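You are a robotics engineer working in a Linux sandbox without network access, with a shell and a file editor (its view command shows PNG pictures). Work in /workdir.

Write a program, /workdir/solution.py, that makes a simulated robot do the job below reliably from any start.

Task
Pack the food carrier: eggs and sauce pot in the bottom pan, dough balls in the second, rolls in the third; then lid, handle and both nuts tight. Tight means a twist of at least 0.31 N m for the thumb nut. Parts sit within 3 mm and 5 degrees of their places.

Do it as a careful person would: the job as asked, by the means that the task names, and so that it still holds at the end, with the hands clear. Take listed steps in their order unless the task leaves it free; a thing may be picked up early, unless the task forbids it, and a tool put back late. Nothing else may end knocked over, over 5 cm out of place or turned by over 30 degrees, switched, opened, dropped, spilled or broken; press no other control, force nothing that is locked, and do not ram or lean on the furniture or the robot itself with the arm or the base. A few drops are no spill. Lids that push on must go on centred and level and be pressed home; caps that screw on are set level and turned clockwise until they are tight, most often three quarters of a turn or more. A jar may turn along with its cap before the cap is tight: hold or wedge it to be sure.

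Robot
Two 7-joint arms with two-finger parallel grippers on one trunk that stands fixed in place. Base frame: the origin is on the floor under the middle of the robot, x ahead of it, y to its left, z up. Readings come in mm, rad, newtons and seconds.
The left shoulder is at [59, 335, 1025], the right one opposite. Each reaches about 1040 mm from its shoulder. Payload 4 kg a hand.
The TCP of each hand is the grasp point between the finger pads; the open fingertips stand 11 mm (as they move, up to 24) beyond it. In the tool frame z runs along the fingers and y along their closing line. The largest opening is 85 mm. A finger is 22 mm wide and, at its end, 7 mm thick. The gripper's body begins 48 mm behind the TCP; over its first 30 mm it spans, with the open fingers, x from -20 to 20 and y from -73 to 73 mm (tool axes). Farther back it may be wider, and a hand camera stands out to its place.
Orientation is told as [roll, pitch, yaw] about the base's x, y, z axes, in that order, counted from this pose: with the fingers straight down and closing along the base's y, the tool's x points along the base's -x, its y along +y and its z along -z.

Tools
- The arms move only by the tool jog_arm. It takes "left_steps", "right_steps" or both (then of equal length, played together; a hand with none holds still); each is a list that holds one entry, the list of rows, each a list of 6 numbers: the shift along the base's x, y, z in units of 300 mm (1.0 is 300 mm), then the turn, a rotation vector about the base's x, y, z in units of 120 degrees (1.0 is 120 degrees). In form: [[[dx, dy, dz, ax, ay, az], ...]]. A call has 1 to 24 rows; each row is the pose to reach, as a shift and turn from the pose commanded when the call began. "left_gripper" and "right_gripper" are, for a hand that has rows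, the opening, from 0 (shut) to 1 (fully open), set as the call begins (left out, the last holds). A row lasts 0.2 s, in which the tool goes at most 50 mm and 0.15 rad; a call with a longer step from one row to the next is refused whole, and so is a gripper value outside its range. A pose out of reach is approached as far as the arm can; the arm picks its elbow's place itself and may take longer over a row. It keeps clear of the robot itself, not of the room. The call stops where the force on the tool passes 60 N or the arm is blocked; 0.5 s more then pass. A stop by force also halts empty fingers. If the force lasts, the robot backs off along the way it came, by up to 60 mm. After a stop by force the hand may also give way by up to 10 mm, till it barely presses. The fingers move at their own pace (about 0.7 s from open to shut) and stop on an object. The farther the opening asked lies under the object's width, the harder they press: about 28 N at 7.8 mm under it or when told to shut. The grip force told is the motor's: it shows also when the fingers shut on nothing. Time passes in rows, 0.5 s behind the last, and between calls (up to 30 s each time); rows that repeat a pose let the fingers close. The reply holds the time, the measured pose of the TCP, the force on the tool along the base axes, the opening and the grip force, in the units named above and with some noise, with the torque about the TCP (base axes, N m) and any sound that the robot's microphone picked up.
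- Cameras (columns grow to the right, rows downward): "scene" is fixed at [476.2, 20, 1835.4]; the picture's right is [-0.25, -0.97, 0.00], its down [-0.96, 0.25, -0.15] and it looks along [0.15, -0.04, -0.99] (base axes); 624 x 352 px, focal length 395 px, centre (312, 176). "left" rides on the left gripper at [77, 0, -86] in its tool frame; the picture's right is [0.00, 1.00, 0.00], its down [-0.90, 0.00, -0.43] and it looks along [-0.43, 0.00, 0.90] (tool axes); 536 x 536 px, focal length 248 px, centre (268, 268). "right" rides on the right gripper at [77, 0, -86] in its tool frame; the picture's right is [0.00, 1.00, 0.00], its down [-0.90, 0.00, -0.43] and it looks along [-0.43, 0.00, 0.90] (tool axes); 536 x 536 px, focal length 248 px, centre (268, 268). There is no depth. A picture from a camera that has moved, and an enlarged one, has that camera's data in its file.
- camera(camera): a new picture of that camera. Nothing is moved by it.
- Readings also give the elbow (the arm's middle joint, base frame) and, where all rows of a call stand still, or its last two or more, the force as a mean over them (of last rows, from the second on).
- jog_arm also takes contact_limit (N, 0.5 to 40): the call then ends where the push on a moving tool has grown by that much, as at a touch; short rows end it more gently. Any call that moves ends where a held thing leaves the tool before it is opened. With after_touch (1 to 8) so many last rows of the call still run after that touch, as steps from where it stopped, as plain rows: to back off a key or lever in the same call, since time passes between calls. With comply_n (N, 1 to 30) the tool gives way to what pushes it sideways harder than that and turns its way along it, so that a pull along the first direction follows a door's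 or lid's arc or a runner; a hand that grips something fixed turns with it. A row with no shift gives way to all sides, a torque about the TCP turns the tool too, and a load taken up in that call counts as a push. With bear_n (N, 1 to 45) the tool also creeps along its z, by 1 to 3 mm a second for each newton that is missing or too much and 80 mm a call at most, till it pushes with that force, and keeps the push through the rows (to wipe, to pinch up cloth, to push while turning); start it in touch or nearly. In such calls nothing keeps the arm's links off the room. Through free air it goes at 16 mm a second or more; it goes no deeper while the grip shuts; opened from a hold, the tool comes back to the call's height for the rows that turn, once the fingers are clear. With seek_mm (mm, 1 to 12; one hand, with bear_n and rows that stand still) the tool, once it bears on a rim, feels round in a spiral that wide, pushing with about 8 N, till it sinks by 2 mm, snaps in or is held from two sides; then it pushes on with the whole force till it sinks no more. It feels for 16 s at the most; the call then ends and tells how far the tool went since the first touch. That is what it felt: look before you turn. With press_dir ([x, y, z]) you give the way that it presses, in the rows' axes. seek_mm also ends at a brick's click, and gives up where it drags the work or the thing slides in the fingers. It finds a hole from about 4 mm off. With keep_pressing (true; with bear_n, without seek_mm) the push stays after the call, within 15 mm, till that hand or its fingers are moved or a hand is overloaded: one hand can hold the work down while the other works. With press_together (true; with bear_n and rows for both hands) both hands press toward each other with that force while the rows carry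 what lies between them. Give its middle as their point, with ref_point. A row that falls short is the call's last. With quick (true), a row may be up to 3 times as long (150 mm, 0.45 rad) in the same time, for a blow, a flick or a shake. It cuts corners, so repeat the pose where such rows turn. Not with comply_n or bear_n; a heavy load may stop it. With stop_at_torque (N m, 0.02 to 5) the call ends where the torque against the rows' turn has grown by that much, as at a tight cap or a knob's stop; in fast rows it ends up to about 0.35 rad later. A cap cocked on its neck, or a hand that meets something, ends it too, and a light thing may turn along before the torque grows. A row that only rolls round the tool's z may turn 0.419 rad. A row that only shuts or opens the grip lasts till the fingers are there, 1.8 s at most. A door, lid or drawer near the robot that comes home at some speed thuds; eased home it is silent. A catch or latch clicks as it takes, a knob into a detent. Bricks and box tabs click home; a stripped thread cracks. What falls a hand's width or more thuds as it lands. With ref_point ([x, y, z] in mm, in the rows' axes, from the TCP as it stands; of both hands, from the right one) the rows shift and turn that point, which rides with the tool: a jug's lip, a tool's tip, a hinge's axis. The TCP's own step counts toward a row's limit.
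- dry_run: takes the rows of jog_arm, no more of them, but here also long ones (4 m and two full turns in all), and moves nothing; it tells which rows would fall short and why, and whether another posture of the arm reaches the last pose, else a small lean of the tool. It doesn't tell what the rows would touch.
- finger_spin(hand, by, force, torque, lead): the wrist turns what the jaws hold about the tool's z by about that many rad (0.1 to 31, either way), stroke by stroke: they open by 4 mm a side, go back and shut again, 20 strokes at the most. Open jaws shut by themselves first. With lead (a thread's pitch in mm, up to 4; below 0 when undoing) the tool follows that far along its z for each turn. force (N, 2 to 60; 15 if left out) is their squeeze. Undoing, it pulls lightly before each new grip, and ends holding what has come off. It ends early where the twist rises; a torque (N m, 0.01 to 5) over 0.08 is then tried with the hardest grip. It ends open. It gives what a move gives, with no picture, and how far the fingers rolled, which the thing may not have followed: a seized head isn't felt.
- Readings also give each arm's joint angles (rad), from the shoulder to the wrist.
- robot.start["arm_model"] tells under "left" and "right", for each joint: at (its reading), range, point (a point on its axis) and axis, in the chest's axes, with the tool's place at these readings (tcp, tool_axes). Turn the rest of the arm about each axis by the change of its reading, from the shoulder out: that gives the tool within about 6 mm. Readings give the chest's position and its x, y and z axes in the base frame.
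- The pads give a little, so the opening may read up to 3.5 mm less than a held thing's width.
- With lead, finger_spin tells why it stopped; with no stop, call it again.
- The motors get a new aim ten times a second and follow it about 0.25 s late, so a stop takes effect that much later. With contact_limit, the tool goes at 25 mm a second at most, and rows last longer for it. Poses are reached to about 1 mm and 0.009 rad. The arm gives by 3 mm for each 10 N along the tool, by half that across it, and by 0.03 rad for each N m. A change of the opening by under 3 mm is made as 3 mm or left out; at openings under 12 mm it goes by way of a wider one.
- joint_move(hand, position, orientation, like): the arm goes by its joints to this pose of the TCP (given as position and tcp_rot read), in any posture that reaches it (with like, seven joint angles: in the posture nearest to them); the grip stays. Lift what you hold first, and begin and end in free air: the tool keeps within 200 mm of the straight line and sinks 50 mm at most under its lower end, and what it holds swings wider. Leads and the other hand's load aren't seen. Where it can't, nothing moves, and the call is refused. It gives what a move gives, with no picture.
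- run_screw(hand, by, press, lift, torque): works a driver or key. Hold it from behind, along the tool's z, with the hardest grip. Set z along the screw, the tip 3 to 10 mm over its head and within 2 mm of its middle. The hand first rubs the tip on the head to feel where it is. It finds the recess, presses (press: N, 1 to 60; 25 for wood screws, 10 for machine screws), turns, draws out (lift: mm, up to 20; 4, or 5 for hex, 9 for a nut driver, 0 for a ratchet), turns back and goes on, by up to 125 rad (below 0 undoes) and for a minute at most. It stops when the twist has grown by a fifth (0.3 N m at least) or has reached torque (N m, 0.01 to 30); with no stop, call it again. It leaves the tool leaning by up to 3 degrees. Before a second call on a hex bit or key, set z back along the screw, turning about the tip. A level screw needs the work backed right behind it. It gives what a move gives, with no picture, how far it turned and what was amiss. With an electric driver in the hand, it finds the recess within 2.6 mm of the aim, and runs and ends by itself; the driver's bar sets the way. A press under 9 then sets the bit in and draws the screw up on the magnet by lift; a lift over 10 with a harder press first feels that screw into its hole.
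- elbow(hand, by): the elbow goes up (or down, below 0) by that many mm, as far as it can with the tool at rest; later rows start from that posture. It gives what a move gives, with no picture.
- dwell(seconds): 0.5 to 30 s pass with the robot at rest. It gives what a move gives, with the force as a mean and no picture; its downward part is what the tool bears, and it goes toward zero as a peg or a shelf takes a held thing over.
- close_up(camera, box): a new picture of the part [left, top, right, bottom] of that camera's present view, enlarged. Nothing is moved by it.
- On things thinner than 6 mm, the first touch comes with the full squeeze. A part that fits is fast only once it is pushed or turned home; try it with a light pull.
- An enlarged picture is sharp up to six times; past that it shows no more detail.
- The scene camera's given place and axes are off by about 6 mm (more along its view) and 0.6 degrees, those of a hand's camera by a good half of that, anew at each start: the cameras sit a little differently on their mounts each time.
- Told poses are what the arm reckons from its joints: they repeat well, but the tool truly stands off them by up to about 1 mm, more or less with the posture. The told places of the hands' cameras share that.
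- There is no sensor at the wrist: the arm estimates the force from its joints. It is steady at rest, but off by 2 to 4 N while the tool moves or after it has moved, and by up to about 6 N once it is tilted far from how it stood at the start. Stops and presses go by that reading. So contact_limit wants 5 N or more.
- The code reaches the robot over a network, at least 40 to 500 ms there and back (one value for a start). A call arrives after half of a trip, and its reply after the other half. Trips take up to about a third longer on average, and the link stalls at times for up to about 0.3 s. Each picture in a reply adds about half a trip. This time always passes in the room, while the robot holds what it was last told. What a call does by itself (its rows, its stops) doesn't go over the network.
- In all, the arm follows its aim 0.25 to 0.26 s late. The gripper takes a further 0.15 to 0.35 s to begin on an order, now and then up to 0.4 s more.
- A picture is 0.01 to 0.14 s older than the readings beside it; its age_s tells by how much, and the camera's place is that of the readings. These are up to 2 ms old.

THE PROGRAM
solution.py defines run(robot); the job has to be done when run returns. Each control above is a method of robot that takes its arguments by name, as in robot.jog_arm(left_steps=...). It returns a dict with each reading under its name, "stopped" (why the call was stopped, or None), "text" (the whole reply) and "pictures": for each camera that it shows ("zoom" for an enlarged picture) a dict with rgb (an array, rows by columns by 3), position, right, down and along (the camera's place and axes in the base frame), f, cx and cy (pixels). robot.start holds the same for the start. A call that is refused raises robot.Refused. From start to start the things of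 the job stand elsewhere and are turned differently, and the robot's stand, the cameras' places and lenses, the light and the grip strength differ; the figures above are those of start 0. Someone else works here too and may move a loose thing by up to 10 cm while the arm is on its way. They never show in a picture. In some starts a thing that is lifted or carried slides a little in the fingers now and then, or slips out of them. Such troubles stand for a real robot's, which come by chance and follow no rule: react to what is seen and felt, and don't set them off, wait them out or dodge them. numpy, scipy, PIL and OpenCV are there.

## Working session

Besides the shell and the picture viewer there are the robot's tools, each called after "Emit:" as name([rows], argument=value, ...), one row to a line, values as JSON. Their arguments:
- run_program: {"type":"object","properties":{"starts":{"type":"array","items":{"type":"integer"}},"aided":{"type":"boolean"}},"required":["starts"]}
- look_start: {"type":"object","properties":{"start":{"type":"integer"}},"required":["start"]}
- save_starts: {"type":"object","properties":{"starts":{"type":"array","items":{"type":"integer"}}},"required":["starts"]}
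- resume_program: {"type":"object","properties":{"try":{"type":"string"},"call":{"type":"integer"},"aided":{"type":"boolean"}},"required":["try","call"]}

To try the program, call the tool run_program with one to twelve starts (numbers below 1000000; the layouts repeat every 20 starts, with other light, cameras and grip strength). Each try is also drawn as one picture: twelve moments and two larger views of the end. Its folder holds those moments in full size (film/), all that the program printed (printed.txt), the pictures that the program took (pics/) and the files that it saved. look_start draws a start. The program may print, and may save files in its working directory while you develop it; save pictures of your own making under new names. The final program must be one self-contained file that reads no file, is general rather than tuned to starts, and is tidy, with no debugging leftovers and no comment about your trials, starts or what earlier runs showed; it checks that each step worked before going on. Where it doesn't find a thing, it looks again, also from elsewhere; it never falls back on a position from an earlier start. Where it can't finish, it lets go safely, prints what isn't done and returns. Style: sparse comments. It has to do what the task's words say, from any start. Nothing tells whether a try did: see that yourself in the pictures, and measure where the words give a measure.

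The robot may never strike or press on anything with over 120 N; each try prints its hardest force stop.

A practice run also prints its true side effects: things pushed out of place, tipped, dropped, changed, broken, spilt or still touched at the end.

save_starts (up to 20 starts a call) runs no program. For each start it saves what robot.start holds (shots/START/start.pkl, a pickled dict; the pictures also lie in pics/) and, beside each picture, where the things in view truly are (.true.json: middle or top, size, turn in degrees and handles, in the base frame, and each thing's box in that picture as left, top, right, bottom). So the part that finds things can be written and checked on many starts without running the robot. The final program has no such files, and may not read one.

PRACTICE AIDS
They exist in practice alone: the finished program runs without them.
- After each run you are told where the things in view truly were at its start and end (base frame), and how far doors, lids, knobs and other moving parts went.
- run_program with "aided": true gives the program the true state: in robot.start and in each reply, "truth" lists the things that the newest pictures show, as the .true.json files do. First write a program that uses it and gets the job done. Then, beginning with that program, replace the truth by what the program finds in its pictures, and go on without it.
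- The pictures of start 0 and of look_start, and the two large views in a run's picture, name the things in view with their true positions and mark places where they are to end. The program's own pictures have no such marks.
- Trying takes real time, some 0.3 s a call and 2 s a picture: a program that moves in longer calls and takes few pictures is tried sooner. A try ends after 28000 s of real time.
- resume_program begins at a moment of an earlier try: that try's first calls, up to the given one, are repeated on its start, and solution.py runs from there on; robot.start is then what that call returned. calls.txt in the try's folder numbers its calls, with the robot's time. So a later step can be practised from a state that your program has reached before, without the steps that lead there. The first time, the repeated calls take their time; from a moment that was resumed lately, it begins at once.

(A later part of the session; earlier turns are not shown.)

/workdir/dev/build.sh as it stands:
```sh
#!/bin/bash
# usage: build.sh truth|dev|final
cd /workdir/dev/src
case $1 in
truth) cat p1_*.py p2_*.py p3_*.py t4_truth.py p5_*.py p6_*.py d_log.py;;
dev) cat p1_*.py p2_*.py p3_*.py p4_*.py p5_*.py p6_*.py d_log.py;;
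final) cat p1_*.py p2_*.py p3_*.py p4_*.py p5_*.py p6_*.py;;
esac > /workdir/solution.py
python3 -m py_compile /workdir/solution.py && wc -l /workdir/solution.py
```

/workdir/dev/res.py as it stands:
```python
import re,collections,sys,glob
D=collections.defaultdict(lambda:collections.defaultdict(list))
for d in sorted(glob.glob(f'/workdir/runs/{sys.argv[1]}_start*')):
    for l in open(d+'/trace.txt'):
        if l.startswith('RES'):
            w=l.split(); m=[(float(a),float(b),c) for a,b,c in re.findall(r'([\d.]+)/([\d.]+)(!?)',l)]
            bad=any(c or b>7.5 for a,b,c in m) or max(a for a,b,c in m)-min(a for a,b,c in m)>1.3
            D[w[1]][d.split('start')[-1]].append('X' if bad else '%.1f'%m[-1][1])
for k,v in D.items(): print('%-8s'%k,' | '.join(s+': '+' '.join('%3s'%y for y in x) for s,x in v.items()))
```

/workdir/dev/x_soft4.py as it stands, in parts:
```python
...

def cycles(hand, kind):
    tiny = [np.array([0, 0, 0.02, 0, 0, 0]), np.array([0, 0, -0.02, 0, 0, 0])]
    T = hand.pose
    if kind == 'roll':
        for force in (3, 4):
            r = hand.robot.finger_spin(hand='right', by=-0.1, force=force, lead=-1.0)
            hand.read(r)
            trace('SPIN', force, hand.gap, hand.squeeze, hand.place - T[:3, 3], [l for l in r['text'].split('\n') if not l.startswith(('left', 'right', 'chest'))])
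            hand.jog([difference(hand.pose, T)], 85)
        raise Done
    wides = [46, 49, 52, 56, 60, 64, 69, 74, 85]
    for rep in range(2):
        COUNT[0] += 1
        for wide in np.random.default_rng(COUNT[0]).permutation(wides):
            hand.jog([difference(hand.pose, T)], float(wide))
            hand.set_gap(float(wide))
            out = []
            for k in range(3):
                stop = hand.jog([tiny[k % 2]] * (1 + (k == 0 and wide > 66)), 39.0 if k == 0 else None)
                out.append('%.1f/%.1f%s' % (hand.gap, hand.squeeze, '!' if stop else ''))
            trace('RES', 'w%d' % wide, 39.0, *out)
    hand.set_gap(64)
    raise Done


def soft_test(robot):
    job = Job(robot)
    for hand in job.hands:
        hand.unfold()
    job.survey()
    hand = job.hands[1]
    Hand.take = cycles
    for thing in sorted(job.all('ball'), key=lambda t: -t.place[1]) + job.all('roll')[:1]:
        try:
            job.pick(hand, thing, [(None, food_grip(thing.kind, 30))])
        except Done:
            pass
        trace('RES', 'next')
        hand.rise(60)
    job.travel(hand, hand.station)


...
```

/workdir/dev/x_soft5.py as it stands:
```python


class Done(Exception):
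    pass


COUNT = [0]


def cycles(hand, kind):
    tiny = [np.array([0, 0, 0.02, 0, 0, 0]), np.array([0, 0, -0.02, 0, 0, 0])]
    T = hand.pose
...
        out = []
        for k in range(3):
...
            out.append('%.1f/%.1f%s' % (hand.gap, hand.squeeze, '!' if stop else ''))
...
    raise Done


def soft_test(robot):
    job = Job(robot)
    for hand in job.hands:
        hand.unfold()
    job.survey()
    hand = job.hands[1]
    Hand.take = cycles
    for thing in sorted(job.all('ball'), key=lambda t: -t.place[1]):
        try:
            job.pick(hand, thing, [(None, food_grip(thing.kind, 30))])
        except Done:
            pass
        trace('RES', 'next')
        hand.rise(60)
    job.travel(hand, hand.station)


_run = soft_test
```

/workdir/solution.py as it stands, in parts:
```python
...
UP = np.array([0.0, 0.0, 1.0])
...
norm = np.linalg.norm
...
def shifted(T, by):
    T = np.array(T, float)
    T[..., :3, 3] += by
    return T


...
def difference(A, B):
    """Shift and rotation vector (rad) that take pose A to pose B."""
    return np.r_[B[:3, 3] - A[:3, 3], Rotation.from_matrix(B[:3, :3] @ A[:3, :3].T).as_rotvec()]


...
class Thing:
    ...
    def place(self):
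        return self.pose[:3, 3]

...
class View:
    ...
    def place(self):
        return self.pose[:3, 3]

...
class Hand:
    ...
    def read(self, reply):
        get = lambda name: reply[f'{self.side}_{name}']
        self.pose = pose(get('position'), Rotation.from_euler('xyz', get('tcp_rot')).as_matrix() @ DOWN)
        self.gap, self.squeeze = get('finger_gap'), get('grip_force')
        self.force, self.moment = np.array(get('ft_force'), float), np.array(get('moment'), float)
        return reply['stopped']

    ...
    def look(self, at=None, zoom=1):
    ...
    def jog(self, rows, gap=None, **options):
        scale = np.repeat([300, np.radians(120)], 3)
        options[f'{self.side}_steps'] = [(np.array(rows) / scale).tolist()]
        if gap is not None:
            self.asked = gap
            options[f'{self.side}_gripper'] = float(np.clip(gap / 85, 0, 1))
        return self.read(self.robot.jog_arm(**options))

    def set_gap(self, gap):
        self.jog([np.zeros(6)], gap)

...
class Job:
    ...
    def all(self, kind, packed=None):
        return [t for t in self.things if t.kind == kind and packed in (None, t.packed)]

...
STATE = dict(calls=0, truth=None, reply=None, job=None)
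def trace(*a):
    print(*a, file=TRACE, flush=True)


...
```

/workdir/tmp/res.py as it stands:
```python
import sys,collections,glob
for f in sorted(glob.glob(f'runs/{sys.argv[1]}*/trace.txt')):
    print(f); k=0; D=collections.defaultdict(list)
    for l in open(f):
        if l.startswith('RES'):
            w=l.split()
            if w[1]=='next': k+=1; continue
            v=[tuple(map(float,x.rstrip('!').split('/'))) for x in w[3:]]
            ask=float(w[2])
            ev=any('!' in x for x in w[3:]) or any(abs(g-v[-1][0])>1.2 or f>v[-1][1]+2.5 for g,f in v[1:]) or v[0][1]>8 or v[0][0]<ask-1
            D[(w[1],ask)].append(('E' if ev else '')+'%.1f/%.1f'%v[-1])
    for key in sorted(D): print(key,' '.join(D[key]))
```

```bash
cd /workdir && python3 tmp/res.py 037; grep -h SPIN runs/037*/trace.txt | cut -c1-300
```

```text
runs/037_start207/trace.txt
('w46', 39.0) 39.5/0.7 37.6/1.7 39.5/2.1 39.1/3.0 38.8/2.4 39.1/0.7
('w49', 39.0) 38.4/1.8 39.5/0.1 39.5/2.4 39.5/2.0 38.4/3.1 39.5/0.4
('w52', 39.0) E39.5/0.6 E37.6/1.7 39.1/2.5 38.4/3.0 39.1/2.2 39.5/0.5
('w56', 39.0) 39.5/0.8 39.5/0.5 39.5/2.3 38.8/2.7 39.5/2.6 E37.6/1.8
('w60', 39.0) 39.5/0.6 39.5/0.4 38.8/3.0 39.1/1.9 39.5/2.2 39.1/0.2
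('w64', 39.0) 38.0/1.2 E37.6/1.8 40.1/2.0 39.5/2.0 39.5/2.4 39.1/0.7
('w69', 39.0) E39.5/0.1 39.5/0.2 39.1/1.6 39.5/1.8 E39.5/1.9 39.5/0.0
('w74', 39.0) E39.1/0.7 39.5/0.3 39.1/2.6 40.1/1.7 39.1/2.5 39.5/0.3
('w85', 39.0) 38.0/1.7 39.5/0.4 40.1/2.0 39.1/2.7 E39.1/0.3 39.1/0.9
runs/037_start208/trace.txt
('w46', 39.0) 39.6/2.3 39.2/0.2 40.0/2.1 39.6/2.0 E40.0/0.8 39.2/0.5
('w49', 39.0) E40.0/0.7 39.2/0.7 40.0/2.0 40.5/2.1 40.0/1.9 39.6/0.3
('w52', 39.0) 39.2/1.4 39.2/0.3 E40.5/1.4 40.0/2.0 40.0/2.6 39.6/0.4
('w56', 39.0) 39.2/0.6 E39.6/0.5 40.0/2.0 E40.0/1.6 40.0/2.2 E39.6/0.2
('w60', 39.0) 39.2/1.1 39.2/0.5 40.0/1.7 40.0/1.9 39.6/1.9 E39.6/0.6
('w64', 39.0) 39.6/1.0 39.2/0.7 40.5/1.2 40.0/2.0 39.6/0.9 39.6/0.4
('w69', 39.0) E40.0/0.1 E38.8/1.2 39.6/2.0 40.0/1.8 E39.2/0.7 E39.6/0.7
('w74', 39.0) 40.0/2.0 39.6/0.8 40.0/2.2 40.0/1.0 39.2/1.2 E39.2/0.7
('w85', 39.0) 39.6/1.1 E39.6/0.4 40.0/2.2 40.5/1.9 E39.6/1.1 39.2/0.8
runs/037_start33/trace.txt
('w46', 39.0) 39.6/1.4 E39.3/0.8 38.4/3.8 38.7/2.6 38.7/1.5 39.6/1.7
('w49', 39.0) E40.4/1.1 38.7/1.5 40.0/1.6 39.6/1.9 E40.0/1.5 E40.0/0.7
('w52', 39.0) 39.6/0.5 E40.0/0.9 40.0/1.8 E39.3/1.9 E40.0/0.9 38.7/2.1
('w56', 39.0) E40.0/1.4 E39.6/0.9 E40.0/0.9 E39.6/0.9 39.6/0.5 38.7/1.2
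('w60', 39.0) E40.0/0.2 38.7/1.6 40.0/2.0 E40.0/1.3 39.6/1.0 39.6/1.5
('w64', 39.0) E40.0/0.9 39.6/1.4 38.7/3.4 39.6/1.2 39.6/1.2 39.3/1.1
('w69', 39.0) 39.6/1.5 E40.0/0.3 40.0/2.1 E40.0/0.9 E40.0/1.0 E39.6/0.8
('w74', 39.0) E40.0/1.3 39.6/1.2 E37.6/3.9 39.6/1.7 E40.0/0.5 E39.6/0.8
('w85', 39.0) E40.0/1.1 E39.6/1.1 E39.3/1.8 39.6/1.6 39.6/1.1 E40.0/1.2
SPIN 3 38.0 0.0 [-0.2  0.5  6.2] ['time_s: 429.0', 'fingers rolled: -0.105', 'strokes: 1']
SPIN 4 38.0 0.0 [-0.2 -0.3  0.1] ['time_s: 436.1', 'fingers rolled: -0.105', 'strokes: 1']
SPIN 3 46.1 0.1 [-0.5 -0.2  3.7] ['time_s: 348.2', 'fingers rolled: -0.105', 'strokes: 1']
SPIN 4 37.2 0.0 [-0.4  0.   0.7] ['time_s: 355.0', 'fingers rolled: -0.105', 'strokes: 1']
SPIN 3 61.2 0.0 [-1.6  0.1  5.5] ['time_s: 369.9', 'fingers rolled: -0.105', 'strokes: 1']
SPIN 4 46.4 0.0 [-0.2 -0.5  1.7] ['time_s: 377.0', 'fingers rolled: -0.105', 'strokes: 1']
```

```bash
cd /workdir && python3 - <<'EOF'
s=open('dev/x_soft4.py').read()
a=s.index('def cycles'); b=s.index('def soft_test')
s=s[:a]+'''def cycles(hand, kind):
    tiny = [np.array([0, 0, 0.02, 0, 0, 0]), np.array([0, 0, -0.02, 0, 0, 0])]
    T = hand.pose
    for rep in range(10):
        out = []
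        for k in range(3):
            stop = hand.jog([tiny[k % 2]], 36.8 if k == 0 else None)
            out.append('%.1f/%.1f%s' % (hand.gap, hand.squeeze, '!' if stop else ''))
        trace('RES', 'b%d' % round(-T[1, 3] / 75), 36.8, *out)
        hand.jog([difference(hand.pose, T)] * 2, 64)
    raise Done


'''+s[b:]
s=s.replace(" + job.all('roll')[:1]","")
open('dev/x_soft5.py','w').write(s)
EOF
dev/build.sh dev; cat dev/x_soft5.py >> solution.py
```

```text
1712 /workdir/solution.py
```

Emit:
run_program(starts=[27,70,205,207,54], aided=true)

```text
start 27: the program ran to its end; ended at 179 s after 148 calls; force stops 0; side effects: carrier ball broken; carrier ball broken; picture: runs/038_start27/film.png
truly, at the start (base frame, mm): stacking pan middle [629.0, 305.0, 757.0], turned -90.0 degrees; stacking pan middle [799.0, 305.0, 757.0], turned -90.0 degrees; boiled egg middle [594.0, -113.0, 748.0], turned -88.0 degrees; boiled egg middle [594.0, -198.0, 748.0], turned -88.0 degrees; sauce pot middle [594.0, -280.0, 747.0], turned -90.0 degrees; dough ball middle [678.0, -107.0, 745.0], turned -84.0 degrees; dough ball middle [678.0, -182.0, 745.0], turned -84.0 degrees; dough ball middle [678.0, -257.0, 745.0], turned -84.0 degrees; knotted roll middle [674.0, -345.0, 748.0], turned -90.0 degrees; knotted roll middle [764.0, -345.0, 748.0], turned -90.0 degrees; carrier lid middle [804.0, -175.0, 742.0], turned -90.0 degrees; carrier handle middle [744.0, 450.0, 763.0], turned 0.0 degrees; thumb nut middle [614.0, 140.0, 736.0], turned -90.0 degrees; thumb nut middle [614.0, 75.0, 736.0], turned -90.0 degrees; carrier parts board middle [714.0, 40.0, 725.0], turned -90.0 degrees; bottom pan middle [789.0, 40.0, 839.0], turned -90.0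 degrees
truly, at the end (base frame, mm): stacking pan middle [629.0, 305.0, 757.0], turned -90.0 degrees; stacking pan middle [799.0, 305.0, 757.0], turned -90.0 degrees; boiled egg middle [594.0, -113.0, 748.0], turned -88.0 degrees; boiled egg middle [594.0, -198.0, 748.0], turned -88.0 degrees; sauce pot middle [594.0, -280.0, 747.0], turned -90.0 degrees; dough ball middle [681.0, -106.0, 745.0], turned -88.0 degrees; dough ball middle [681.0, -182.0, 745.0], turned -86.0 degrees; dough ball middle [680.0, -256.0, 745.0], turned -83.0 degrees; knotted roll middle [674.0, -345.0, 748.0], turned -90.0 degrees; knotted roll middle [764.0, -345.0, 748.0], turned -90.0 degrees; carrier lid middle [804.0, -175.0, 742.0], turned -90.0 degrees; carrier handle middle [744.0, 450.0, 763.0], turned 0.0 degrees; thumb nut middle [614.0, 140.0, 736.0], turned -90.0 degrees; thumb nut middle [614.0, 75.0, 736.0], turned -90.0 degrees; carrier parts board middle [714.0, 40.0, 725.0], turned -90.0 degrees; bottom pan middle [789.0, 40.0, 839.0], turned -90.0 degrees
calls 148 time 178.6 cpu 6

start 70: the program ran to its end; ended at 217 s after 148 calls; force stops 0; side effects: carrier ball broken; carrier ball broken; picture: runs/038_start70/film.png
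truly, at the start (base frame, mm): stacking pan middle [629.0, 305.0, 757.0], turned -90.0 degrees; stacking pan middle [799.0, 305.0, 757.0], turned -90.0 degrees; boiled egg middle [594.0, -113.0, 748.0], turned -88.0 degrees; boiled egg middle [594.0, -198.0, 748.0], turned -88.0 degrees; sauce pot middle [594.0, -280.0, 747.0], turned -90.0 degrees; dough ball middle [678.0, -107.0, 745.0], turned -84.0 degrees; dough ball middle [678.0, -182.0, 745.0], turned -84.0 degrees; dough ball middle [678.0, -257.0, 745.0], turned -84.0 degrees; knotted roll middle [674.0, -345.0, 748.0], turned -90.0 degrees; knotted roll middle [764.0, -345.0, 748.0], turned -90.0 degrees; carrier lid middle [804.0, -175.0, 742.0], turned -90.0 degrees; carrier handle middle [744.0, 450.0, 763.0], turned 0.0 degrees; thumb nut middle [614.0, 140.0, 736.0], turned -90.0 degrees; thumb nut middle [614.0, 75.0, 736.0], turned -90.0 degrees; carrier parts board middle [714.0, 40.0, 725.0], turned -90.0 degrees; bottom pan middle [789.0, 40.0, 839.0], turned -90.0 degrees
truly, at the end (base frame, mm): stacking pan middle [629.0, 305.0, 757.0], turned -90.0 degrees; stacking pan middle [799.0, 305.0, 757.0], turned -90.0 degrees; boiled egg middle [594.0, -113.0, 748.0], turned -88.0 degrees; boiled egg middle [594.0, -198.0, 748.0], turned -88.0 degrees; sauce pot middle [594.0, -280.0, 747.0], turned -90.0 degrees; dough ball middle [680.0, -107.0, 745.0], turned -87.0 degrees; dough ball middle [680.0, -181.0, 745.0], turned -87.0 degrees; dough ball middle [679.0, -257.0, 745.0], turned -83.0 degrees; knotted roll middle [674.0, -345.0, 748.0], turned -90.0 degrees; knotted roll middle [764.0, -345.0, 748.0], turned -90.0 degrees; carrier lid middle [804.0, -175.0, 742.0], turned -90.0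 degrees; carrier handle middle [744.0, 450.0, 763.0], turned 0.0 degrees; thumb nut middle [614.0, 140.0, 736.0], turned -90.0 degrees; thumb nut middle [614.0, 75.0, 736.0], turned -90.0 degrees; carrier parts board middle [714.0, 40.0, 725.0], turned -90.0 degrees; bottom pan middle [789.0, 40.0, 839.0], turned -90.0 degrees
calls 148 time 216.6 cpu 6

start 205: the program ran to its end; ended at 195 s after 148 calls; force stops 0; side effects: none; picture: runs/038_start205/film.png
truly, at the start (base frame, mm): stacking pan middle [629.0, 305.0, 757.0], turned -90.0 degrees; stacking pan middle [799.0, 305.0, 757.0], turned -90.0 degrees; boiled egg middle [594.0, -113.0, 748.0], turned -88.0 degrees; boiled egg middle [594.0, -198.0, 748.0], turned -88.0 degrees; sauce pot middle [594.0, -280.0, 747.0], turned -90.0 degrees; dough ball middle [678.0, -107.0, 745.0], turned -84.0 degrees; dough ball middle [678.0, -182.0, 745.0], turned -84.0 degrees; dough ball middle [678.0, -257.0, 745.0], turned -84.0 degrees; knotted roll middle [674.0, -345.0, 748.0], turned -90.0 degrees; knotted roll middle [764.0, -345.0, 748.0], turned -90.0 degrees; carrier lid middle [804.0, -175.0, 742.0], turned -90.0 degrees; carrier handle middle [744.0, 450.0, 763.0], turned 0.0 degrees; thumb nut middle [614.0, 140.0, 736.0], turned -90.0 degrees; thumb nut middle [614.0, 75.0, 736.0], turned -90.0 degrees; carrier parts board middle [714.0, 40.0, 725.0], turned -90.0 degrees; bottom pan middle [789.0, 40.0, 839.0], turned -90.0 degrees
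truly, at the end (base frame, mm): stacking pan middle [629.0, 305.0, 757.0], turned -90.0 degrees; stacking pan middle [799.0, 305.0, 757.0], turned -90.0 degrees; boiled egg middle [594.0, -113.0, 748.0], turned -88.0 degrees; boiled egg middle [594.0, -198.0, 748.0], turned -88.0 degrees; sauce pot middle [594.0, -280.0, 747.0], turned -90.0 degrees; dough ball middle [679.0, -107.0, 745.0], turned -87.0 degrees; dough ball middle [681.0, -181.0, 746.0], turned -85.0 degrees; dough ball middle [680.0, -256.0, 745.0], turned -84.0 degrees; knotted roll middle [674.0, -345.0, 748.0], turned -90.0 degrees; knotted roll middle [764.0, -345.0, 748.0], turned -90.0 degrees; carrier lid middle [804.0, -175.0, 742.0], turned -90.0 degrees; carrier handle middle [744.0, 450.0, 763.0], turned 0.0 degrees; thumb nut middle [614.0, 140.0, 736.0], turned -90.0 degrees; thumb nut middle [614.0, 75.0, 736.0], turned -90.0 degrees; carrier parts board middle [714.0, 40.0, 725.0], turned -90.0 degrees; bottom pan middle [789.0, 40.0, 839.0], turned -90.0 degrees
calls 148 time 194.5 cpu 6

start 207: the program ran to its end; ended at 221 s after 148 calls; force stops 0; side effects: none; picture: runs/038_start207/film.png
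truly, at the start (base frame, mm): stacking pan middle [629.0, 305.0, 757.0], turned -90.0 degrees; stacking pan middle [799.0, 305.0, 757.0], turned -90.0 degrees; boiled egg middle [594.0, -113.0, 748.0], turned -88.0 degrees; boiled egg middle [594.0, -198.0, 748.0], turned -88.0 degrees; sauce pot middle [594.0, -280.0, 747.0], turned -90.0 degrees; dough ball middle [678.0, -107.0, 745.0], turned -84.0 degrees; dough ball middle [678.0, -182.0, 745.0], turned -84.0 degrees; dough ball middle [678.0, -257.0, 745.0], turned -84.0 degrees; knotted roll middle [674.0, -345.0, 748.0], turned -90.0 degrees; knotted roll middle [764.0, -345.0, 748.0], turned -90.0 degrees; carrier lid middle [804.0, -175.0, 742.0], turned -90.0 degrees; carrier handle middle [744.0, 450.0, 763.0], turned 0.0 degrees; thumb nut middle [614.0, 140.0, 736.0], turned -90.0 degrees; thumb nut middle [614.0, 75.0, 736.0], turned -90.0 degrees; carrier parts board middle [714.0, 40.0, 725.0], turned -90.0 degrees; bottom pan middle [789.0, 40.0, 839.0], turned -90.0 degrees
truly, at the end (base frame, mm): stacking pan middle [629.0, 305.0, 757.0], turned -90.0 degrees; stacking pan middle [799.0, 305.0, 757.0], turned -90.0 degrees; boiled egg middle [594.0, -113.0, 748.0], turned -88.0 degrees; boiled egg middle [594.0, -198.0, 748.0], turned -88.0 degrees; sauce pot middle [594.0, -280.0, 747.0], turned -90.0 degrees; dough ball middle [682.0, -106.0, 746.0], turned -88.0 degrees; dough ball middle [681.0, -181.0, 745.0], turned -89.0 degrees; dough ball middle [679.0, -256.0, 745.0], turned -85.0 degrees; knotted roll middle [674.0, -345.0, 748.0], turned -90.0 degrees; knotted roll middle [764.0, -345.0, 748.0], turned -90.0 degrees; carrier lid middle [804.0, -175.0, 742.0], turned -90.0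 degrees; carrier handle middle [744.0, 450.0, 763.0], turned 0.0 degrees; thumb nut middle [614.0, 140.0, 736.0], turned -90.0 degrees; thumb nut middle [614.0, 75.0, 736.0], turned -90.0 degrees; carrier parts board middle [714.0, 40.0, 725.0], turned -90.0 degrees; bottom pan middle [789.0, 40.0, 839.0], turned -90.0 degrees
calls 148 time 220.3 cpu 6

start 54: the program ran to its end; ended at 185 s after 148 calls; force stops 0; side effects: carrier ball broken; carrier ball broken; picture: runs/038_start54/film.png
truly, at the start (base frame, mm): stacking pan middle [629.0, 305.0, 757.0], turned -90.0 degrees; stacking pan middle [799.0, 305.0, 757.0], turned -90.0 degrees; boiled egg middle [594.0, -113.0, 748.0], turned -88.0 degrees; boiled egg middle [594.0, -198.0, 748.0], turned -88.0 degrees; sauce pot middle [594.0, -280.0, 747.0], turned -90.0 degrees; dough ball middle [678.0, -107.0, 745.0], turned -84.0 degrees; dough ball middle [678.0, -182.0, 745.0], turned -84.0 degrees; dough ball middle [678.0, -257.0, 745.0], turned -84.0 degrees; knotted roll middle [674.0, -345.0, 748.0], turned -90.0 degrees; knotted roll middle [764.0, -345.0, 748.0], turned -90.0 degrees; carrier lid middle [804.0, -175.0, 742.0], turned -90.0 degrees; carrier handle middle [744.0, 450.0, 763.0], turned 0.0 degrees; thumb nut middle [614.0, 140.0, 736.0], turned -90.0 degrees; thumb nut middle [614.0, 75.0, 736.0], turned -90.0 degrees
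truly, at the end (base frame, mm): stacking pan middle [629.0, 305.0, 757.0], turned -90.0 degrees; stacking pan middle [799.0, 305.0, 757.0], turned -90.0 degrees; boiled egg middle [594.0, -113.0, 748.0], turned -88.0 degrees; boiled egg middle [594.0, -198.0, 748.0], turned -88.0 degrees; sauce pot middle [594.0, -280.0, 747.0], turned -90.0 degrees; dough ball middle [679.0, -107.0, 745.0], turned -87.0 degrees; dough ball middle [680.0, -183.0, 745.0], turned -82.0 degrees; dough ball middle [681.0, -257.0, 746.0], turned -85.0 degrees; knotted roll middle [674.0, -345.0, 748.0], turned -90.0 degrees; knotted roll middle [764.0, -345.0, 748.0], turned -90.0 degrees; carrier lid middle [804.0, -175.0, 742.0], turned -90.0 degrees; carrier handle middle [744.0, 450.0, 763.0], turned 0.0 degrees; thumb nut middle [614.0, 140.0, 736.0], turned -90.0 degrees; thumb nut middle [614.0, 75.0, 736.0], turned -90.0 degrees; carrier parts board middle [714.0, 40.0, 725.0], turned -90.0 degrees; bottom pan middle [789.0, 40.0, 839.0], turned -90.0 degrees
calls 148 time 185.2 cpu 7
```

```bash
cd /workdir && python3 tmp/res.py 038
```

```text
runs/038_start205/trace.txt
('b1', 36.8) 38.4/2.9 38.4/3.9 38.1/4.0 38.1/3.6 38.1/2.8 38.4/3.7 38.4/3.9 38.4/3.8 38.1/3.9 38.1/3.8
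('b2', 36.8) E38.4/3.1 38.1/3.5 38.1/3.3 38.1/4.3 38.1/3.7 38.1/4.0 38.1/3.4 38.1/3.8 38.1/4.2 38.1/4.1
('b3', 36.8) 38.1/3.6 E38.4/3.3 38.1/3.8 38.1/3.4 38.1/4.1 38.1/3.7 E38.1/4.1 38.1/3.6 38.1/3.9 38.1/3.8
runs/038_start207/trace.txt
('b1', 36.8) 37.2/4.5 38.0/3.6 38.0/3.1 38.0/4.3 38.0/3.7 37.6/4.0 37.2/3.6 38.0/3.1 38.0/3.3 37.6/3.5
('b2', 36.8) 37.6/3.7 37.6/3.8 37.6/3.9 38.0/3.3 38.0/3.9 38.0/3.4 38.0/4.0 37.6/4.1 38.0/3.9 38.0/2.9
('b3', 36.8) 38.0/3.7 37.2/4.6 38.0/3.9 37.2/5.2 38.0/3.8 38.0/4.1 38.0/4.0 38.0/3.6 38.0/4.2 37.2/4.4
runs/038_start27/trace.txt
('b1', 36.8) 36.0/6.2 36.5/6.0 38.0/3.6 38.0/3.3 38.3/3.2 36.8/5.6 E37.7/0.9 37.1/1.3 37.1/1.1 E37.7/0.9
('b2', 36.8) 38.0/3.3 38.3/3.6 36.8/5.0 36.8/4.5 36.5/5.3 38.0/3.2 38.0/2.7 38.0/3.3 38.0/3.4 36.5/5.7
('b3', 36.8) E37.1/0.8 36.8/0.9 37.1/1.4 36.5/1.5 36.0/1.7 37.1/1.2 36.0/1.7 36.5/1.6 36.5/1.0 36.5/1.6
runs/038_start54/trace.txt
('b1', 36.8) 38.4/2.6 38.4/3.9 38.4/3.3 37.9/3.2 37.9/3.3 37.9/3.4 E37.2/1.0 37.7/0.6 E37.2/1.1 37.7/0.7
('b2', 36.8) E37.7/0.8 37.7/1.3 E37.2/1.5 E37.2/0.7 37.2/1.1 E37.2/1.0 E37.2/0.9 37.2/0.8 E36.7/1.4 37.2/1.0
('b3', 36.8) 38.4/3.0 38.4/3.3 38.4/3.0 37.9/3.6 37.9/3.5 38.4/3.9 38.4/3.7 38.4/3.8 38.4/3.3 38.4/3.8
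runs/038_start70/trace.txt
('b1', 36.8) 38.0/3.1 38.0/3.5 38.0/3.4 38.0/3.9 37.5/4.5 38.4/3.4 38.4/3.5 38.0/3.6 38.0/3.3 38.0/3.8
('b2', 36.8) E37.5/0.9 36.1/1.1 37.3/1.2 37.5/1.3 E37.5/0.2 36.8/0.3 37.3/1.0 37.3/0.7 E37.3/0.1 35.6/1.3
('b3', 36.8) E38.4/3.7 38.0/3.6 38.0/3.6 38.0/3.1 38.0/3.8 E37.5/0.3 36.8/1.3 37.3/1.5 E37.3/0.8 37.3/1.4
```

```bash
cd /workdir && python3 - <<'EOF'
s=open('dev/x_soft4.py').read()
a=s.index('def cycles'); b=s.index('def soft_test')
s=s[:a]+'''def cycles(hand, kind):
    tiny = [np.array([0, 0, 0.02, 0, 0, 0]), np.array([0, 0, -0.02, 0, 0, 0])]
    T = hand.pose
    ball = round(-T[1, 3] / 75)
    ask = {1: 41.3, 2: 40.6, 3: 41.3}[ball]
    for rep in range(10):
        out = []
        for k in range(3):
            stop = hand.jog([tiny[k % 2]], ask if k == 0 else None)
            out.append('%.1f/%.1f%s' % (hand.gap, hand.squeeze, '!' if stop else ''))
        trace('RES', 'b%d' % ball, ask, *out)
        if rep in (0, 4, 9):
            hand.jog([np.r_[x, y, z, 0, 0, 0] for x, y, z in ((0, 0, 7), (0, 0, 15), (25, 0, 15), (0, 0, 15), (0, 25, 15), (0, 0, 15), (0, 0, 15))])
            hand.look(T[:3, 3], 2)
            t = min([t for t in STATE['truth'] if t['name'] == 'dough ball'], key=lambda t: norm(np.array(t['centre']) - T[:3, 3]))
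            lag = hand.place[2] - T[2, 3] - (t['centre'][2] - 745)
            trace('LIFT', ball, ask, rep, 'lag %.0f' % lag, hand.squeeze)
            hand.jog([difference(hand.pose, shifted(T, max(lag, 0) * UP))] * 2)
            hand.set_gap(64)
            if norm((np.array(t['centre']) - T[:3, 3])[:2]) > 14:
                break
        hand.jog([difference(hand.pose, T)] * 2, 64)
    raise Done


'''+s[b:]
s=s.replace(" + job.all('roll')[:1]","")
open('dev/x_soft6.py','w').write(s)
EOF
dev/build.sh dev; cat dev/x_soft6.py >> solution.py
```

```text
1712 /workdir/solution.py
```

Emit:
run_program(starts=[27,70,207,54,209], aided=true)

```text
start 27: the program ran to its end; ended at 213 s after 184 calls; force stops 0; side effects: none; picture: runs/039_start27/film.png
truly, at the start (base frame, mm): stacking pan middle [629.0, 305.0, 757.0], turned -90.0 degrees; stacking pan middle [799.0, 305.0, 757.0], turned -90.0 degrees; boiled egg middle [594.0, -113.0, 748.0], turned -88.0 degrees; boiled egg middle [594.0, -198.0, 748.0], turned -88.0 degrees; sauce pot middle [594.0, -280.0, 747.0], turned -90.0 degrees; dough ball middle [678.0, -107.0, 745.0], turned -84.0 degrees; dough ball middle [678.0, -182.0, 745.0], turned -84.0 degrees; dough ball middle [678.0, -257.0, 745.0], turned -84.0 degrees; knotted roll middle [674.0, -345.0, 748.0], turned -90.0 degrees; knotted roll middle [764.0, -345.0, 748.0], turned -90.0 degrees; carrier lid middle [804.0, -175.0, 742.0], turned -90.0 degrees; carrier handle middle [744.0, 450.0, 763.0], turned 0.0 degrees; thumb nut middle [614.0, 140.0, 736.0], turned -90.0 degrees; thumb nut middle [614.0, 75.0, 736.0], turned -90.0 degrees; carrier parts board middle [714.0, 40.0, 725.0], turned -90.0 degrees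; bottom pan middle [789.0, 40.0, 839.0], turned -90.0 degrees
truly, at the end (base frame, mm): stacking pan middle [629.0, 305.0, 757.0], turned -90.0 degrees; stacking pan middle [799.0, 305.0, 757.0], turned -90.0 degrees; boiled egg middle [594.0, -113.0, 748.0], turned -88.0 degrees; boiled egg middle [594.0, -198.0, 748.0], turned -88.0 degrees; sauce pot middle [594.0, -280.0, 747.0], turned -90.0 degrees; dough ball middle [678.0, -107.0, 745.0], turned -86.0 degrees; dough ball middle [680.0, -182.0, 745.0], turned -79.0 degrees; dough ball middle [680.0, -257.0, 745.0], turned -83.0 degrees; knotted roll middle [674.0, -345.0, 748.0], turned -90.0 degrees; knotted roll middle [764.0, -345.0, 748.0], turned -90.0 degrees; carrier lid middle [804.0, -175.0, 742.0], turned -90.0 degrees; carrier handle middle [744.0, 450.0, 763.0], turned 0.0 degrees; thumb nut middle [614.0, 140.0, 736.0], turned -90.0 degrees; thumb nut middle [614.0, 75.0, 736.0], turned -90.0 degrees; carrier parts board middle [714.0, 40.0, 725.0], turned -90.0 degrees; bottom pan middle [789.0, 40.0, 839.0], turned -90.0 degrees
calls 184 time 212.5 cpu 6

start 70: the program ran to its end; ended at 261 s after 184 calls; force stops 0; side effects: none; picture: runs/039_start70/film.png
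truly, at the start (base frame, mm): stacking pan middle [629.0, 305.0, 757.0], turned -90.0 degrees; stacking pan middle [799.0, 305.0, 757.0], turned -90.0 degrees; boiled egg middle [594.0, -113.0, 748.0], turned -88.0 degrees; boiled egg middle [594.0, -198.0, 748.0], turned -88.0 degrees; sauce pot middle [594.0, -280.0, 747.0], turned -90.0 degrees; dough ball middle [678.0, -107.0, 745.0], turned -84.0 degrees; dough ball middle [678.0, -182.0, 745.0], turned -84.0 degrees; dough ball middle [678.0, -257.0, 745.0], turned -84.0 degrees; knotted roll middle [674.0, -345.0, 748.0], turned -90.0 degrees; knotted roll middle [764.0, -345.0, 748.0], turned -90.0 degrees; carrier lid middle [804.0, -175.0, 742.0], turned -90.0 degrees; carrier handle middle [744.0, 450.0, 763.0], turned 0.0 degrees; thumb nut middle [614.0, 140.0, 736.0], turned -90.0 degrees; thumb nut middle [614.0, 75.0, 736.0], turned -90.0 degrees; carrier parts board middle [714.0, 40.0, 725.0], turned -90.0 degrees; bottom pan middle [789.0, 40.0, 839.0], turned -90.0 degrees
truly, at the end (base frame, mm): stacking pan middle [629.0, 305.0, 757.0], turned -90.0 degrees; stacking pan middle [799.0, 305.0, 757.0], turned -90.0 degrees; boiled egg middle [594.0, -113.0, 748.0], turned -88.0 degrees; boiled egg middle [594.0, -198.0, 748.0], turned -88.0 degrees; sauce pot middle [594.0, -280.0, 747.0], turned -90.0 degrees; dough ball middle [678.0, -106.0, 745.0], turned -82.0 degrees; dough ball middle [679.0, -181.0, 745.0], turned -86.0 degrees; dough ball middle [680.0, -257.0, 745.0], turned -81.0 degrees; knotted roll middle [674.0, -345.0, 748.0], turned -90.0 degrees; knotted roll middle [764.0, -345.0, 748.0], turned -90.0 degrees; carrier lid middle [804.0, -175.0, 742.0], turned -90.0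 degrees; carrier handle middle [744.0, 450.0, 763.0], turned 0.0 degrees; thumb nut middle [614.0, 140.0, 736.0], turned -90.0 degrees; thumb nut middle [614.0, 75.0, 736.0], turned -90.0 degrees; carrier parts board middle [714.0, 40.0, 725.0], turned -90.0 degrees; bottom pan middle [789.0, 40.0, 839.0], turned -90.0 degrees
calls 184 time 261.1 cpu 6

start 207: the program ran to its end; ended at 267 s after 184 calls; force stops 0; side effects: none; picture: runs/039_start207/film.png
truly, at the start (base frame, mm): stacking pan middle [629.0, 305.0, 757.0], turned -90.0 degrees; stacking pan middle [799.0, 305.0, 757.0], turned -90.0 degrees; boiled egg middle [594.0, -113.0, 748.0], turned -88.0 degrees; boiled egg middle [594.0, -198.0, 748.0], turned -88.0 degrees; sauce pot middle [594.0, -280.0, 747.0], turned -90.0 degrees; dough ball middle [678.0, -107.0, 745.0], turned -84.0 degrees; dough ball middle [678.0, -182.0, 745.0], turned -84.0 degrees; dough ball middle [678.0, -257.0, 745.0], turned -84.0 degrees; knotted roll middle [674.0, -345.0, 748.0], turned -90.0 degrees; knotted roll middle [764.0, -345.0, 748.0], turned -90.0 degrees; carrier lid middle [804.0, -175.0, 742.0], turned -90.0 degrees; carrier handle middle [744.0, 450.0, 763.0], turned 0.0 degrees; thumb nut middle [614.0, 140.0, 736.0], turned -90.0 degrees; thumb nut middle [614.0, 75.0, 736.0], turned -90.0 degrees; carrier parts board middle [714.0, 40.0, 725.0], turned -90.0 degrees; bottom pan middle [789.0, 40.0, 839.0], turned -90.0 degrees
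truly, at the end (base frame, mm): stacking pan middle [629.0, 305.0, 757.0], turned -90.0 degrees; stacking pan middle [799.0, 305.0, 757.0], turned -90.0 degrees; boiled egg middle [594.0, -113.0, 748.0], turned -88.0 degrees; boiled egg middle [594.0, -198.0, 748.0], turned -88.0 degrees; sauce pot middle [594.0, -280.0, 747.0], turned -90.0 degrees; dough ball middle [677.0, -109.0, 746.0], turned -93.0 degrees; dough ball middle [680.0, -180.0, 745.0], turned -71.0 degrees; dough ball middle [678.0, -256.0, 745.0], turned -80.0 degrees; knotted roll middle [674.0, -345.0, 748.0], turned -90.0 degrees; knotted roll middle [764.0, -345.0, 748.0], turned -90.0 degrees; carrier lid middle [804.0, -175.0, 742.0], turned -90.0 degrees; carrier handle middle [744.0, 450.0, 763.0], turned 0.0 degrees; thumb nut middle [614.0, 140.0, 736.0], turned -90.0 degrees; thumb nut middle [614.0, 75.0, 736.0], turned -90.0 degrees; carrier parts board middle [714.0, 40.0, 725.0], turned -90.0 degrees; bottom pan middle [789.0, 40.0, 839.0], turned -90.0 degrees
calls 184 time 266.9 cpu 6

start 54: the program ran to its end; ended at 218 s after 184 calls; force stops 0; side effects: none; picture: runs/039_start54/film.png
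truly, at the start (base frame, mm): stacking pan middle [629.0, 305.0, 757.0], turned -90.0 degrees; stacking pan middle [799.0, 305.0, 757.0], turned -90.0 degrees; boiled egg middle [594.0, -113.0, 748.0], turned -88.0 degrees; boiled egg middle [594.0, -198.0, 748.0], turned -88.0 degrees; sauce pot middle [594.0, -280.0, 747.0], turned -90.0 degrees; dough ball middle [678.0, -107.0, 745.0], turned -84.0 degrees; dough ball middle [678.0, -182.0, 745.0], turned -84.0 degrees; dough ball middle [678.0, -257.0, 745.0], turned -84.0 degrees; knotted roll middle [674.0, -345.0, 748.0], turned -90.0 degrees; knotted roll middle [764.0, -345.0, 748.0], turned -90.0 degrees; carrier lid middle [804.0, -175.0, 742.0], turned -90.0 degrees; carrier handle middle [744.0, 450.0, 763.0], turned 0.0 degrees; thumb nut middle [614.0, 140.0, 736.0], turned -90.0 degrees; thumb nut middle [614.0, 75.0, 736.0], turned -90.0 degrees
truly, at the end (base frame, mm): stacking pan middle [629.0, 305.0, 757.0], turned -90.0 degrees; stacking pan middle [799.0, 305.0, 757.0], turned -90.0 degrees; boiled egg middle [594.0, -113.0, 748.0], turned -88.0 degrees; boiled egg middle [594.0, -198.0, 748.0], turned -88.0 degrees; sauce pot middle [594.0, -280.0, 747.0], turned -90.0 degrees; dough ball middle [678.0, -107.0, 745.0], turned -85.0 degrees; dough ball middle [679.0, -182.0, 745.0], turned -84.0 degrees; dough ball middle [681.0, -258.0, 745.0], turned -80.0 degrees; knotted roll middle [674.0, -345.0, 748.0], turned -90.0 degrees; knotted roll middle [764.0, -345.0, 748.0], turned -90.0 degrees; carrier lid middle [804.0, -175.0, 742.0], turned -90.0 degrees; carrier handle middle [744.0, 450.0, 763.0], turned 0.0 degrees; thumb nut middle [614.0, 140.0, 736.0], turned -90.0 degrees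; thumb nut middle [614.0, 75.0, 736.0], turned -90.0 degrees; carrier parts board middle [714.0, 40.0, 725.0], turned -90.0 degrees; bottom pan middle [789.0, 40.0, 839.0], turned -90.0 degrees
calls 184 time 217.7 cpu 6

start 209: the program ran to its end; ended at 248 s after 184 calls; force stops 0; side effects: none; picture: runs/039_start209/film.png
truly, at the start (base frame, mm): stacking pan middle [629.0, 305.0, 757.0], turned -90.0 degrees; stacking pan middle [799.0, 305.0, 757.0], turned -90.0 degrees; boiled egg middle [594.0, -113.0, 748.0], turned -88.0 degrees; boiled egg middle [594.0, -198.0, 748.0], turned -88.0 degrees; sauce pot middle [594.0, -280.0, 747.0], turned -90.0 degrees; dough ball middle [678.0, -107.0, 745.0], turned -84.0 degrees; dough ball middle [678.0, -182.0, 745.0], turned -84.0 degrees; dough ball middle [678.0, -257.0, 745.0], turned -84.0 degrees; knotted roll middle [674.0, -345.0, 748.0], turned -90.0 degrees; knotted roll middle [764.0, -345.0, 748.0], turned -90.0 degrees; carrier lid middle [804.0, -175.0, 742.0], turned -90.0 degrees; carrier handle middle [744.0, 450.0, 763.0], turned 0.0 degrees; thumb nut middle [614.0, 140.0, 736.0], turned -90.0 degrees; thumb nut middle [614.0, 75.0, 736.0], turned -90.0 degrees; carrier parts board middle [714.0, 40.0, 725.0], turned -90.0 degrees; bottom pan middle [789.0, 40.0, 839.0], turned -90.0 degrees
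truly, at the end (base frame, mm): stacking pan middle [629.0, 305.0, 757.0], turned -90.0 degrees; stacking pan middle [799.0, 305.0, 757.0], turned -90.0 degrees; boiled egg middle [594.0, -113.0, 748.0], turned -88.0 degrees; boiled egg middle [594.0, -198.0, 748.0], turned -88.0 degrees; sauce pot middle [594.0, -280.0, 747.0], turned -90.0 degrees; dough ball middle [679.0, -106.0, 745.0], turned -89.0 degrees; dough ball middle [678.0, -182.0, 745.0], turned -85.0 degrees; dough ball middle [679.0, -257.0, 745.0], turned -81.0 degrees; knotted roll middle [674.0, -345.0, 748.0], turned -90.0 degrees; knotted roll middle [764.0, -345.0, 748.0], turned -90.0 degrees; carrier lid middle [804.0, -175.0, 742.0], turned -90.0 degrees; carrier handle middle [744.0, 450.0, 763.0], turned 0.0 degrees; thumb nut middle [614.0, 140.0, 736.0], turned -90.0 degrees; thumb nut middle [614.0, 75.0, 736.0], turned -90.0 degrees; carrier parts board middle [714.0, 40.0, 725.0], turned -90.0 degrees; bottom pan middle [789.0, 40.0, 839.0], turned -90.0 degrees
calls 184 time 248.4 cpu 6
```

```bash
cd /workdir && python3 tmp/res.py 039; for f in runs/039*/trace.txt; do echo $f $(grep LIFT $f | awk '{printf "b%s:%s/%s ", $2,$6,$7}'); done
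```

```text
runs/039_start207/trace.txt
('b1', 41.3) 41.6/1.1 41.6/0.9 40.5/1.2 41.6/0.5 41.6/0.5 E42.0/0.7 42.0/0.2 42.0/0.0 41.2/1.0 41.2/0.2
('b2', 40.6) 40.9/1.6 40.9/1.2 40.9/1.4 E40.9/0.6 40.9/0.3 40.9/0.4 40.9/0.1 41.2/0.6 41.2/0.5 41.2/0.7
('b3', 41.3) 41.6/0.8 41.6/1.0 40.5/1.6 41.6/1.0 41.6/0.6 42.0/1.4 40.9/1.7 40.9/1.6 E40.1/1.1 40.9/1.6
runs/039_start209/trace.txt
('b1', 41.3) 42.0/0.9 42.0/0.2 E41.6/0.9 42.0/0.3 E41.6/0.5 42.0/0.3 E41.6/0.8 42.0/0.7 40.9/1.1 E41.6/0.7
('b2', 40.6) 41.3/1.1 E41.3/1.3 41.3/1.0 E41.6/0.7 41.3/1.3 41.6/1.3 41.3/1.7 E41.3/1.3 E41.3/1.7 E41.3/1.2
('b3', 41.3) 41.6/0.9 42.0/0.6 E42.0/0.5 41.6/0.9 42.0/1.0 E41.6/1.2 E41.6/0.6 42.0/0.3 41.6/0.8 42.0/1.2
runs/039_start27/trace.txt
('b1', 41.3) 41.5/1.0 40.9/1.4 40.9/2.1 41.2/1.2 40.9/1.1 41.2/0.8 41.2/1.1 40.9/0.9 41.2/1.5 41.2/1.0
('b2', 40.6) 40.3/1.5 E41.2/0.5 39.7/1.6 E41.2/1.1 41.2/0.5 41.2/0.8 41.5/1.0 40.3/0.5 40.9/0.5 40.9/0.2
('b3', 41.3) 41.2/1.4 41.2/1.2 40.9/0.9 40.9/1.6 40.9/1.8 40.9/1.6 E41.5/0.6 E41.5/0.9 E40.0/0.9 E41.5/0.8
runs/039_start54/trace.txt
('b1', 41.3) 41.5/1.0 42.0/0.9 E41.5/1.0 41.5/0.8 E41.5/0.3 41.5/0.7 E41.5/0.2 41.5/0.6 41.5/0.5 E40.1/1.2
('b2', 40.6) 41.3/1.5 41.5/1.3 E41.3/1.3 E40.8/1.8 41.3/1.0 E40.8/1.1 41.3/1.6 E41.3/1.4 E40.8/1.8 41.3/1.2
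('b3', 41.3) E41.5/0.5 42.0/1.0 E42.0/0.3 E41.5/0.5 E41.5/0.6 41.5/0.0 41.5/0.6 E41.5/0.7 E42.0/0.2 E40.1/1.7
runs/039_start70/trace.txt
('b1', 41.3) 41.6/1.4 41.6/1.0 E41.6/1.1 41.6/1.1 42.1/1.1 E40.5/1.7 41.6/0.7 41.6/1.1 42.1/1.0 E41.6/1.1
('b2', 40.6) 40.7/1.7 41.2/1.0 41.2/1.1 E41.2/1.5 41.2/1.2 E41.2/1.3 40.0/1.5 41.2/1.8 41.6/0.9 E41.2/0.5
('b3', 41.3) 41.6/1.1 41.6/1.0 42.1/1.2 40.5/2.1 41.6/0.4 41.6/1.2 E41.6/0.6 E40.0/1.0 E40.0/1.4 42.1/0.8
runs/039_start207/trace.txt b1:0/1.0 b1:-0/0.8 b1:14/0.0 b2:-0/1.6 b2:0/0.6 b2:15/0.1 b3:0/1.4 b3:0/1.4 b3:0/1.3
runs/039_start209/trace.txt b1:-0/0.5 b1:1/0.7 b1:-1/1.8 b2:1/1.8 b2:1/1.4 b2:-0/1.3 b3:1/0.7 b3:0/0.9 b3:0/1.1
runs/039_start27/trace.txt b1:1/1.3 b1:-1/1.8 b1:-1/1.7 b2:0/1.3 b2:-0/0.5 b2:0/0.2 b3:0/1.1 b3:1/1.4 b3:-1/0.4
runs/039_start54/trace.txt b1:0/0.7 b1:-1/0.8 b1:-0/1.0 b2:1/0.6 b2:0/1.1 b2:0/1.3 b3:1/0.5 b3:-0/0.0 b3:-0/1.0
runs/039_start70/trace.txt b1:-0/0.9 b1:-0/0.9 b1:0/0.5 b2:-0/0.8 b2:-0/1.2 b2:-0/0.4 b3:0/1.1 b3:-0/0.9 b3:0/0.3
```

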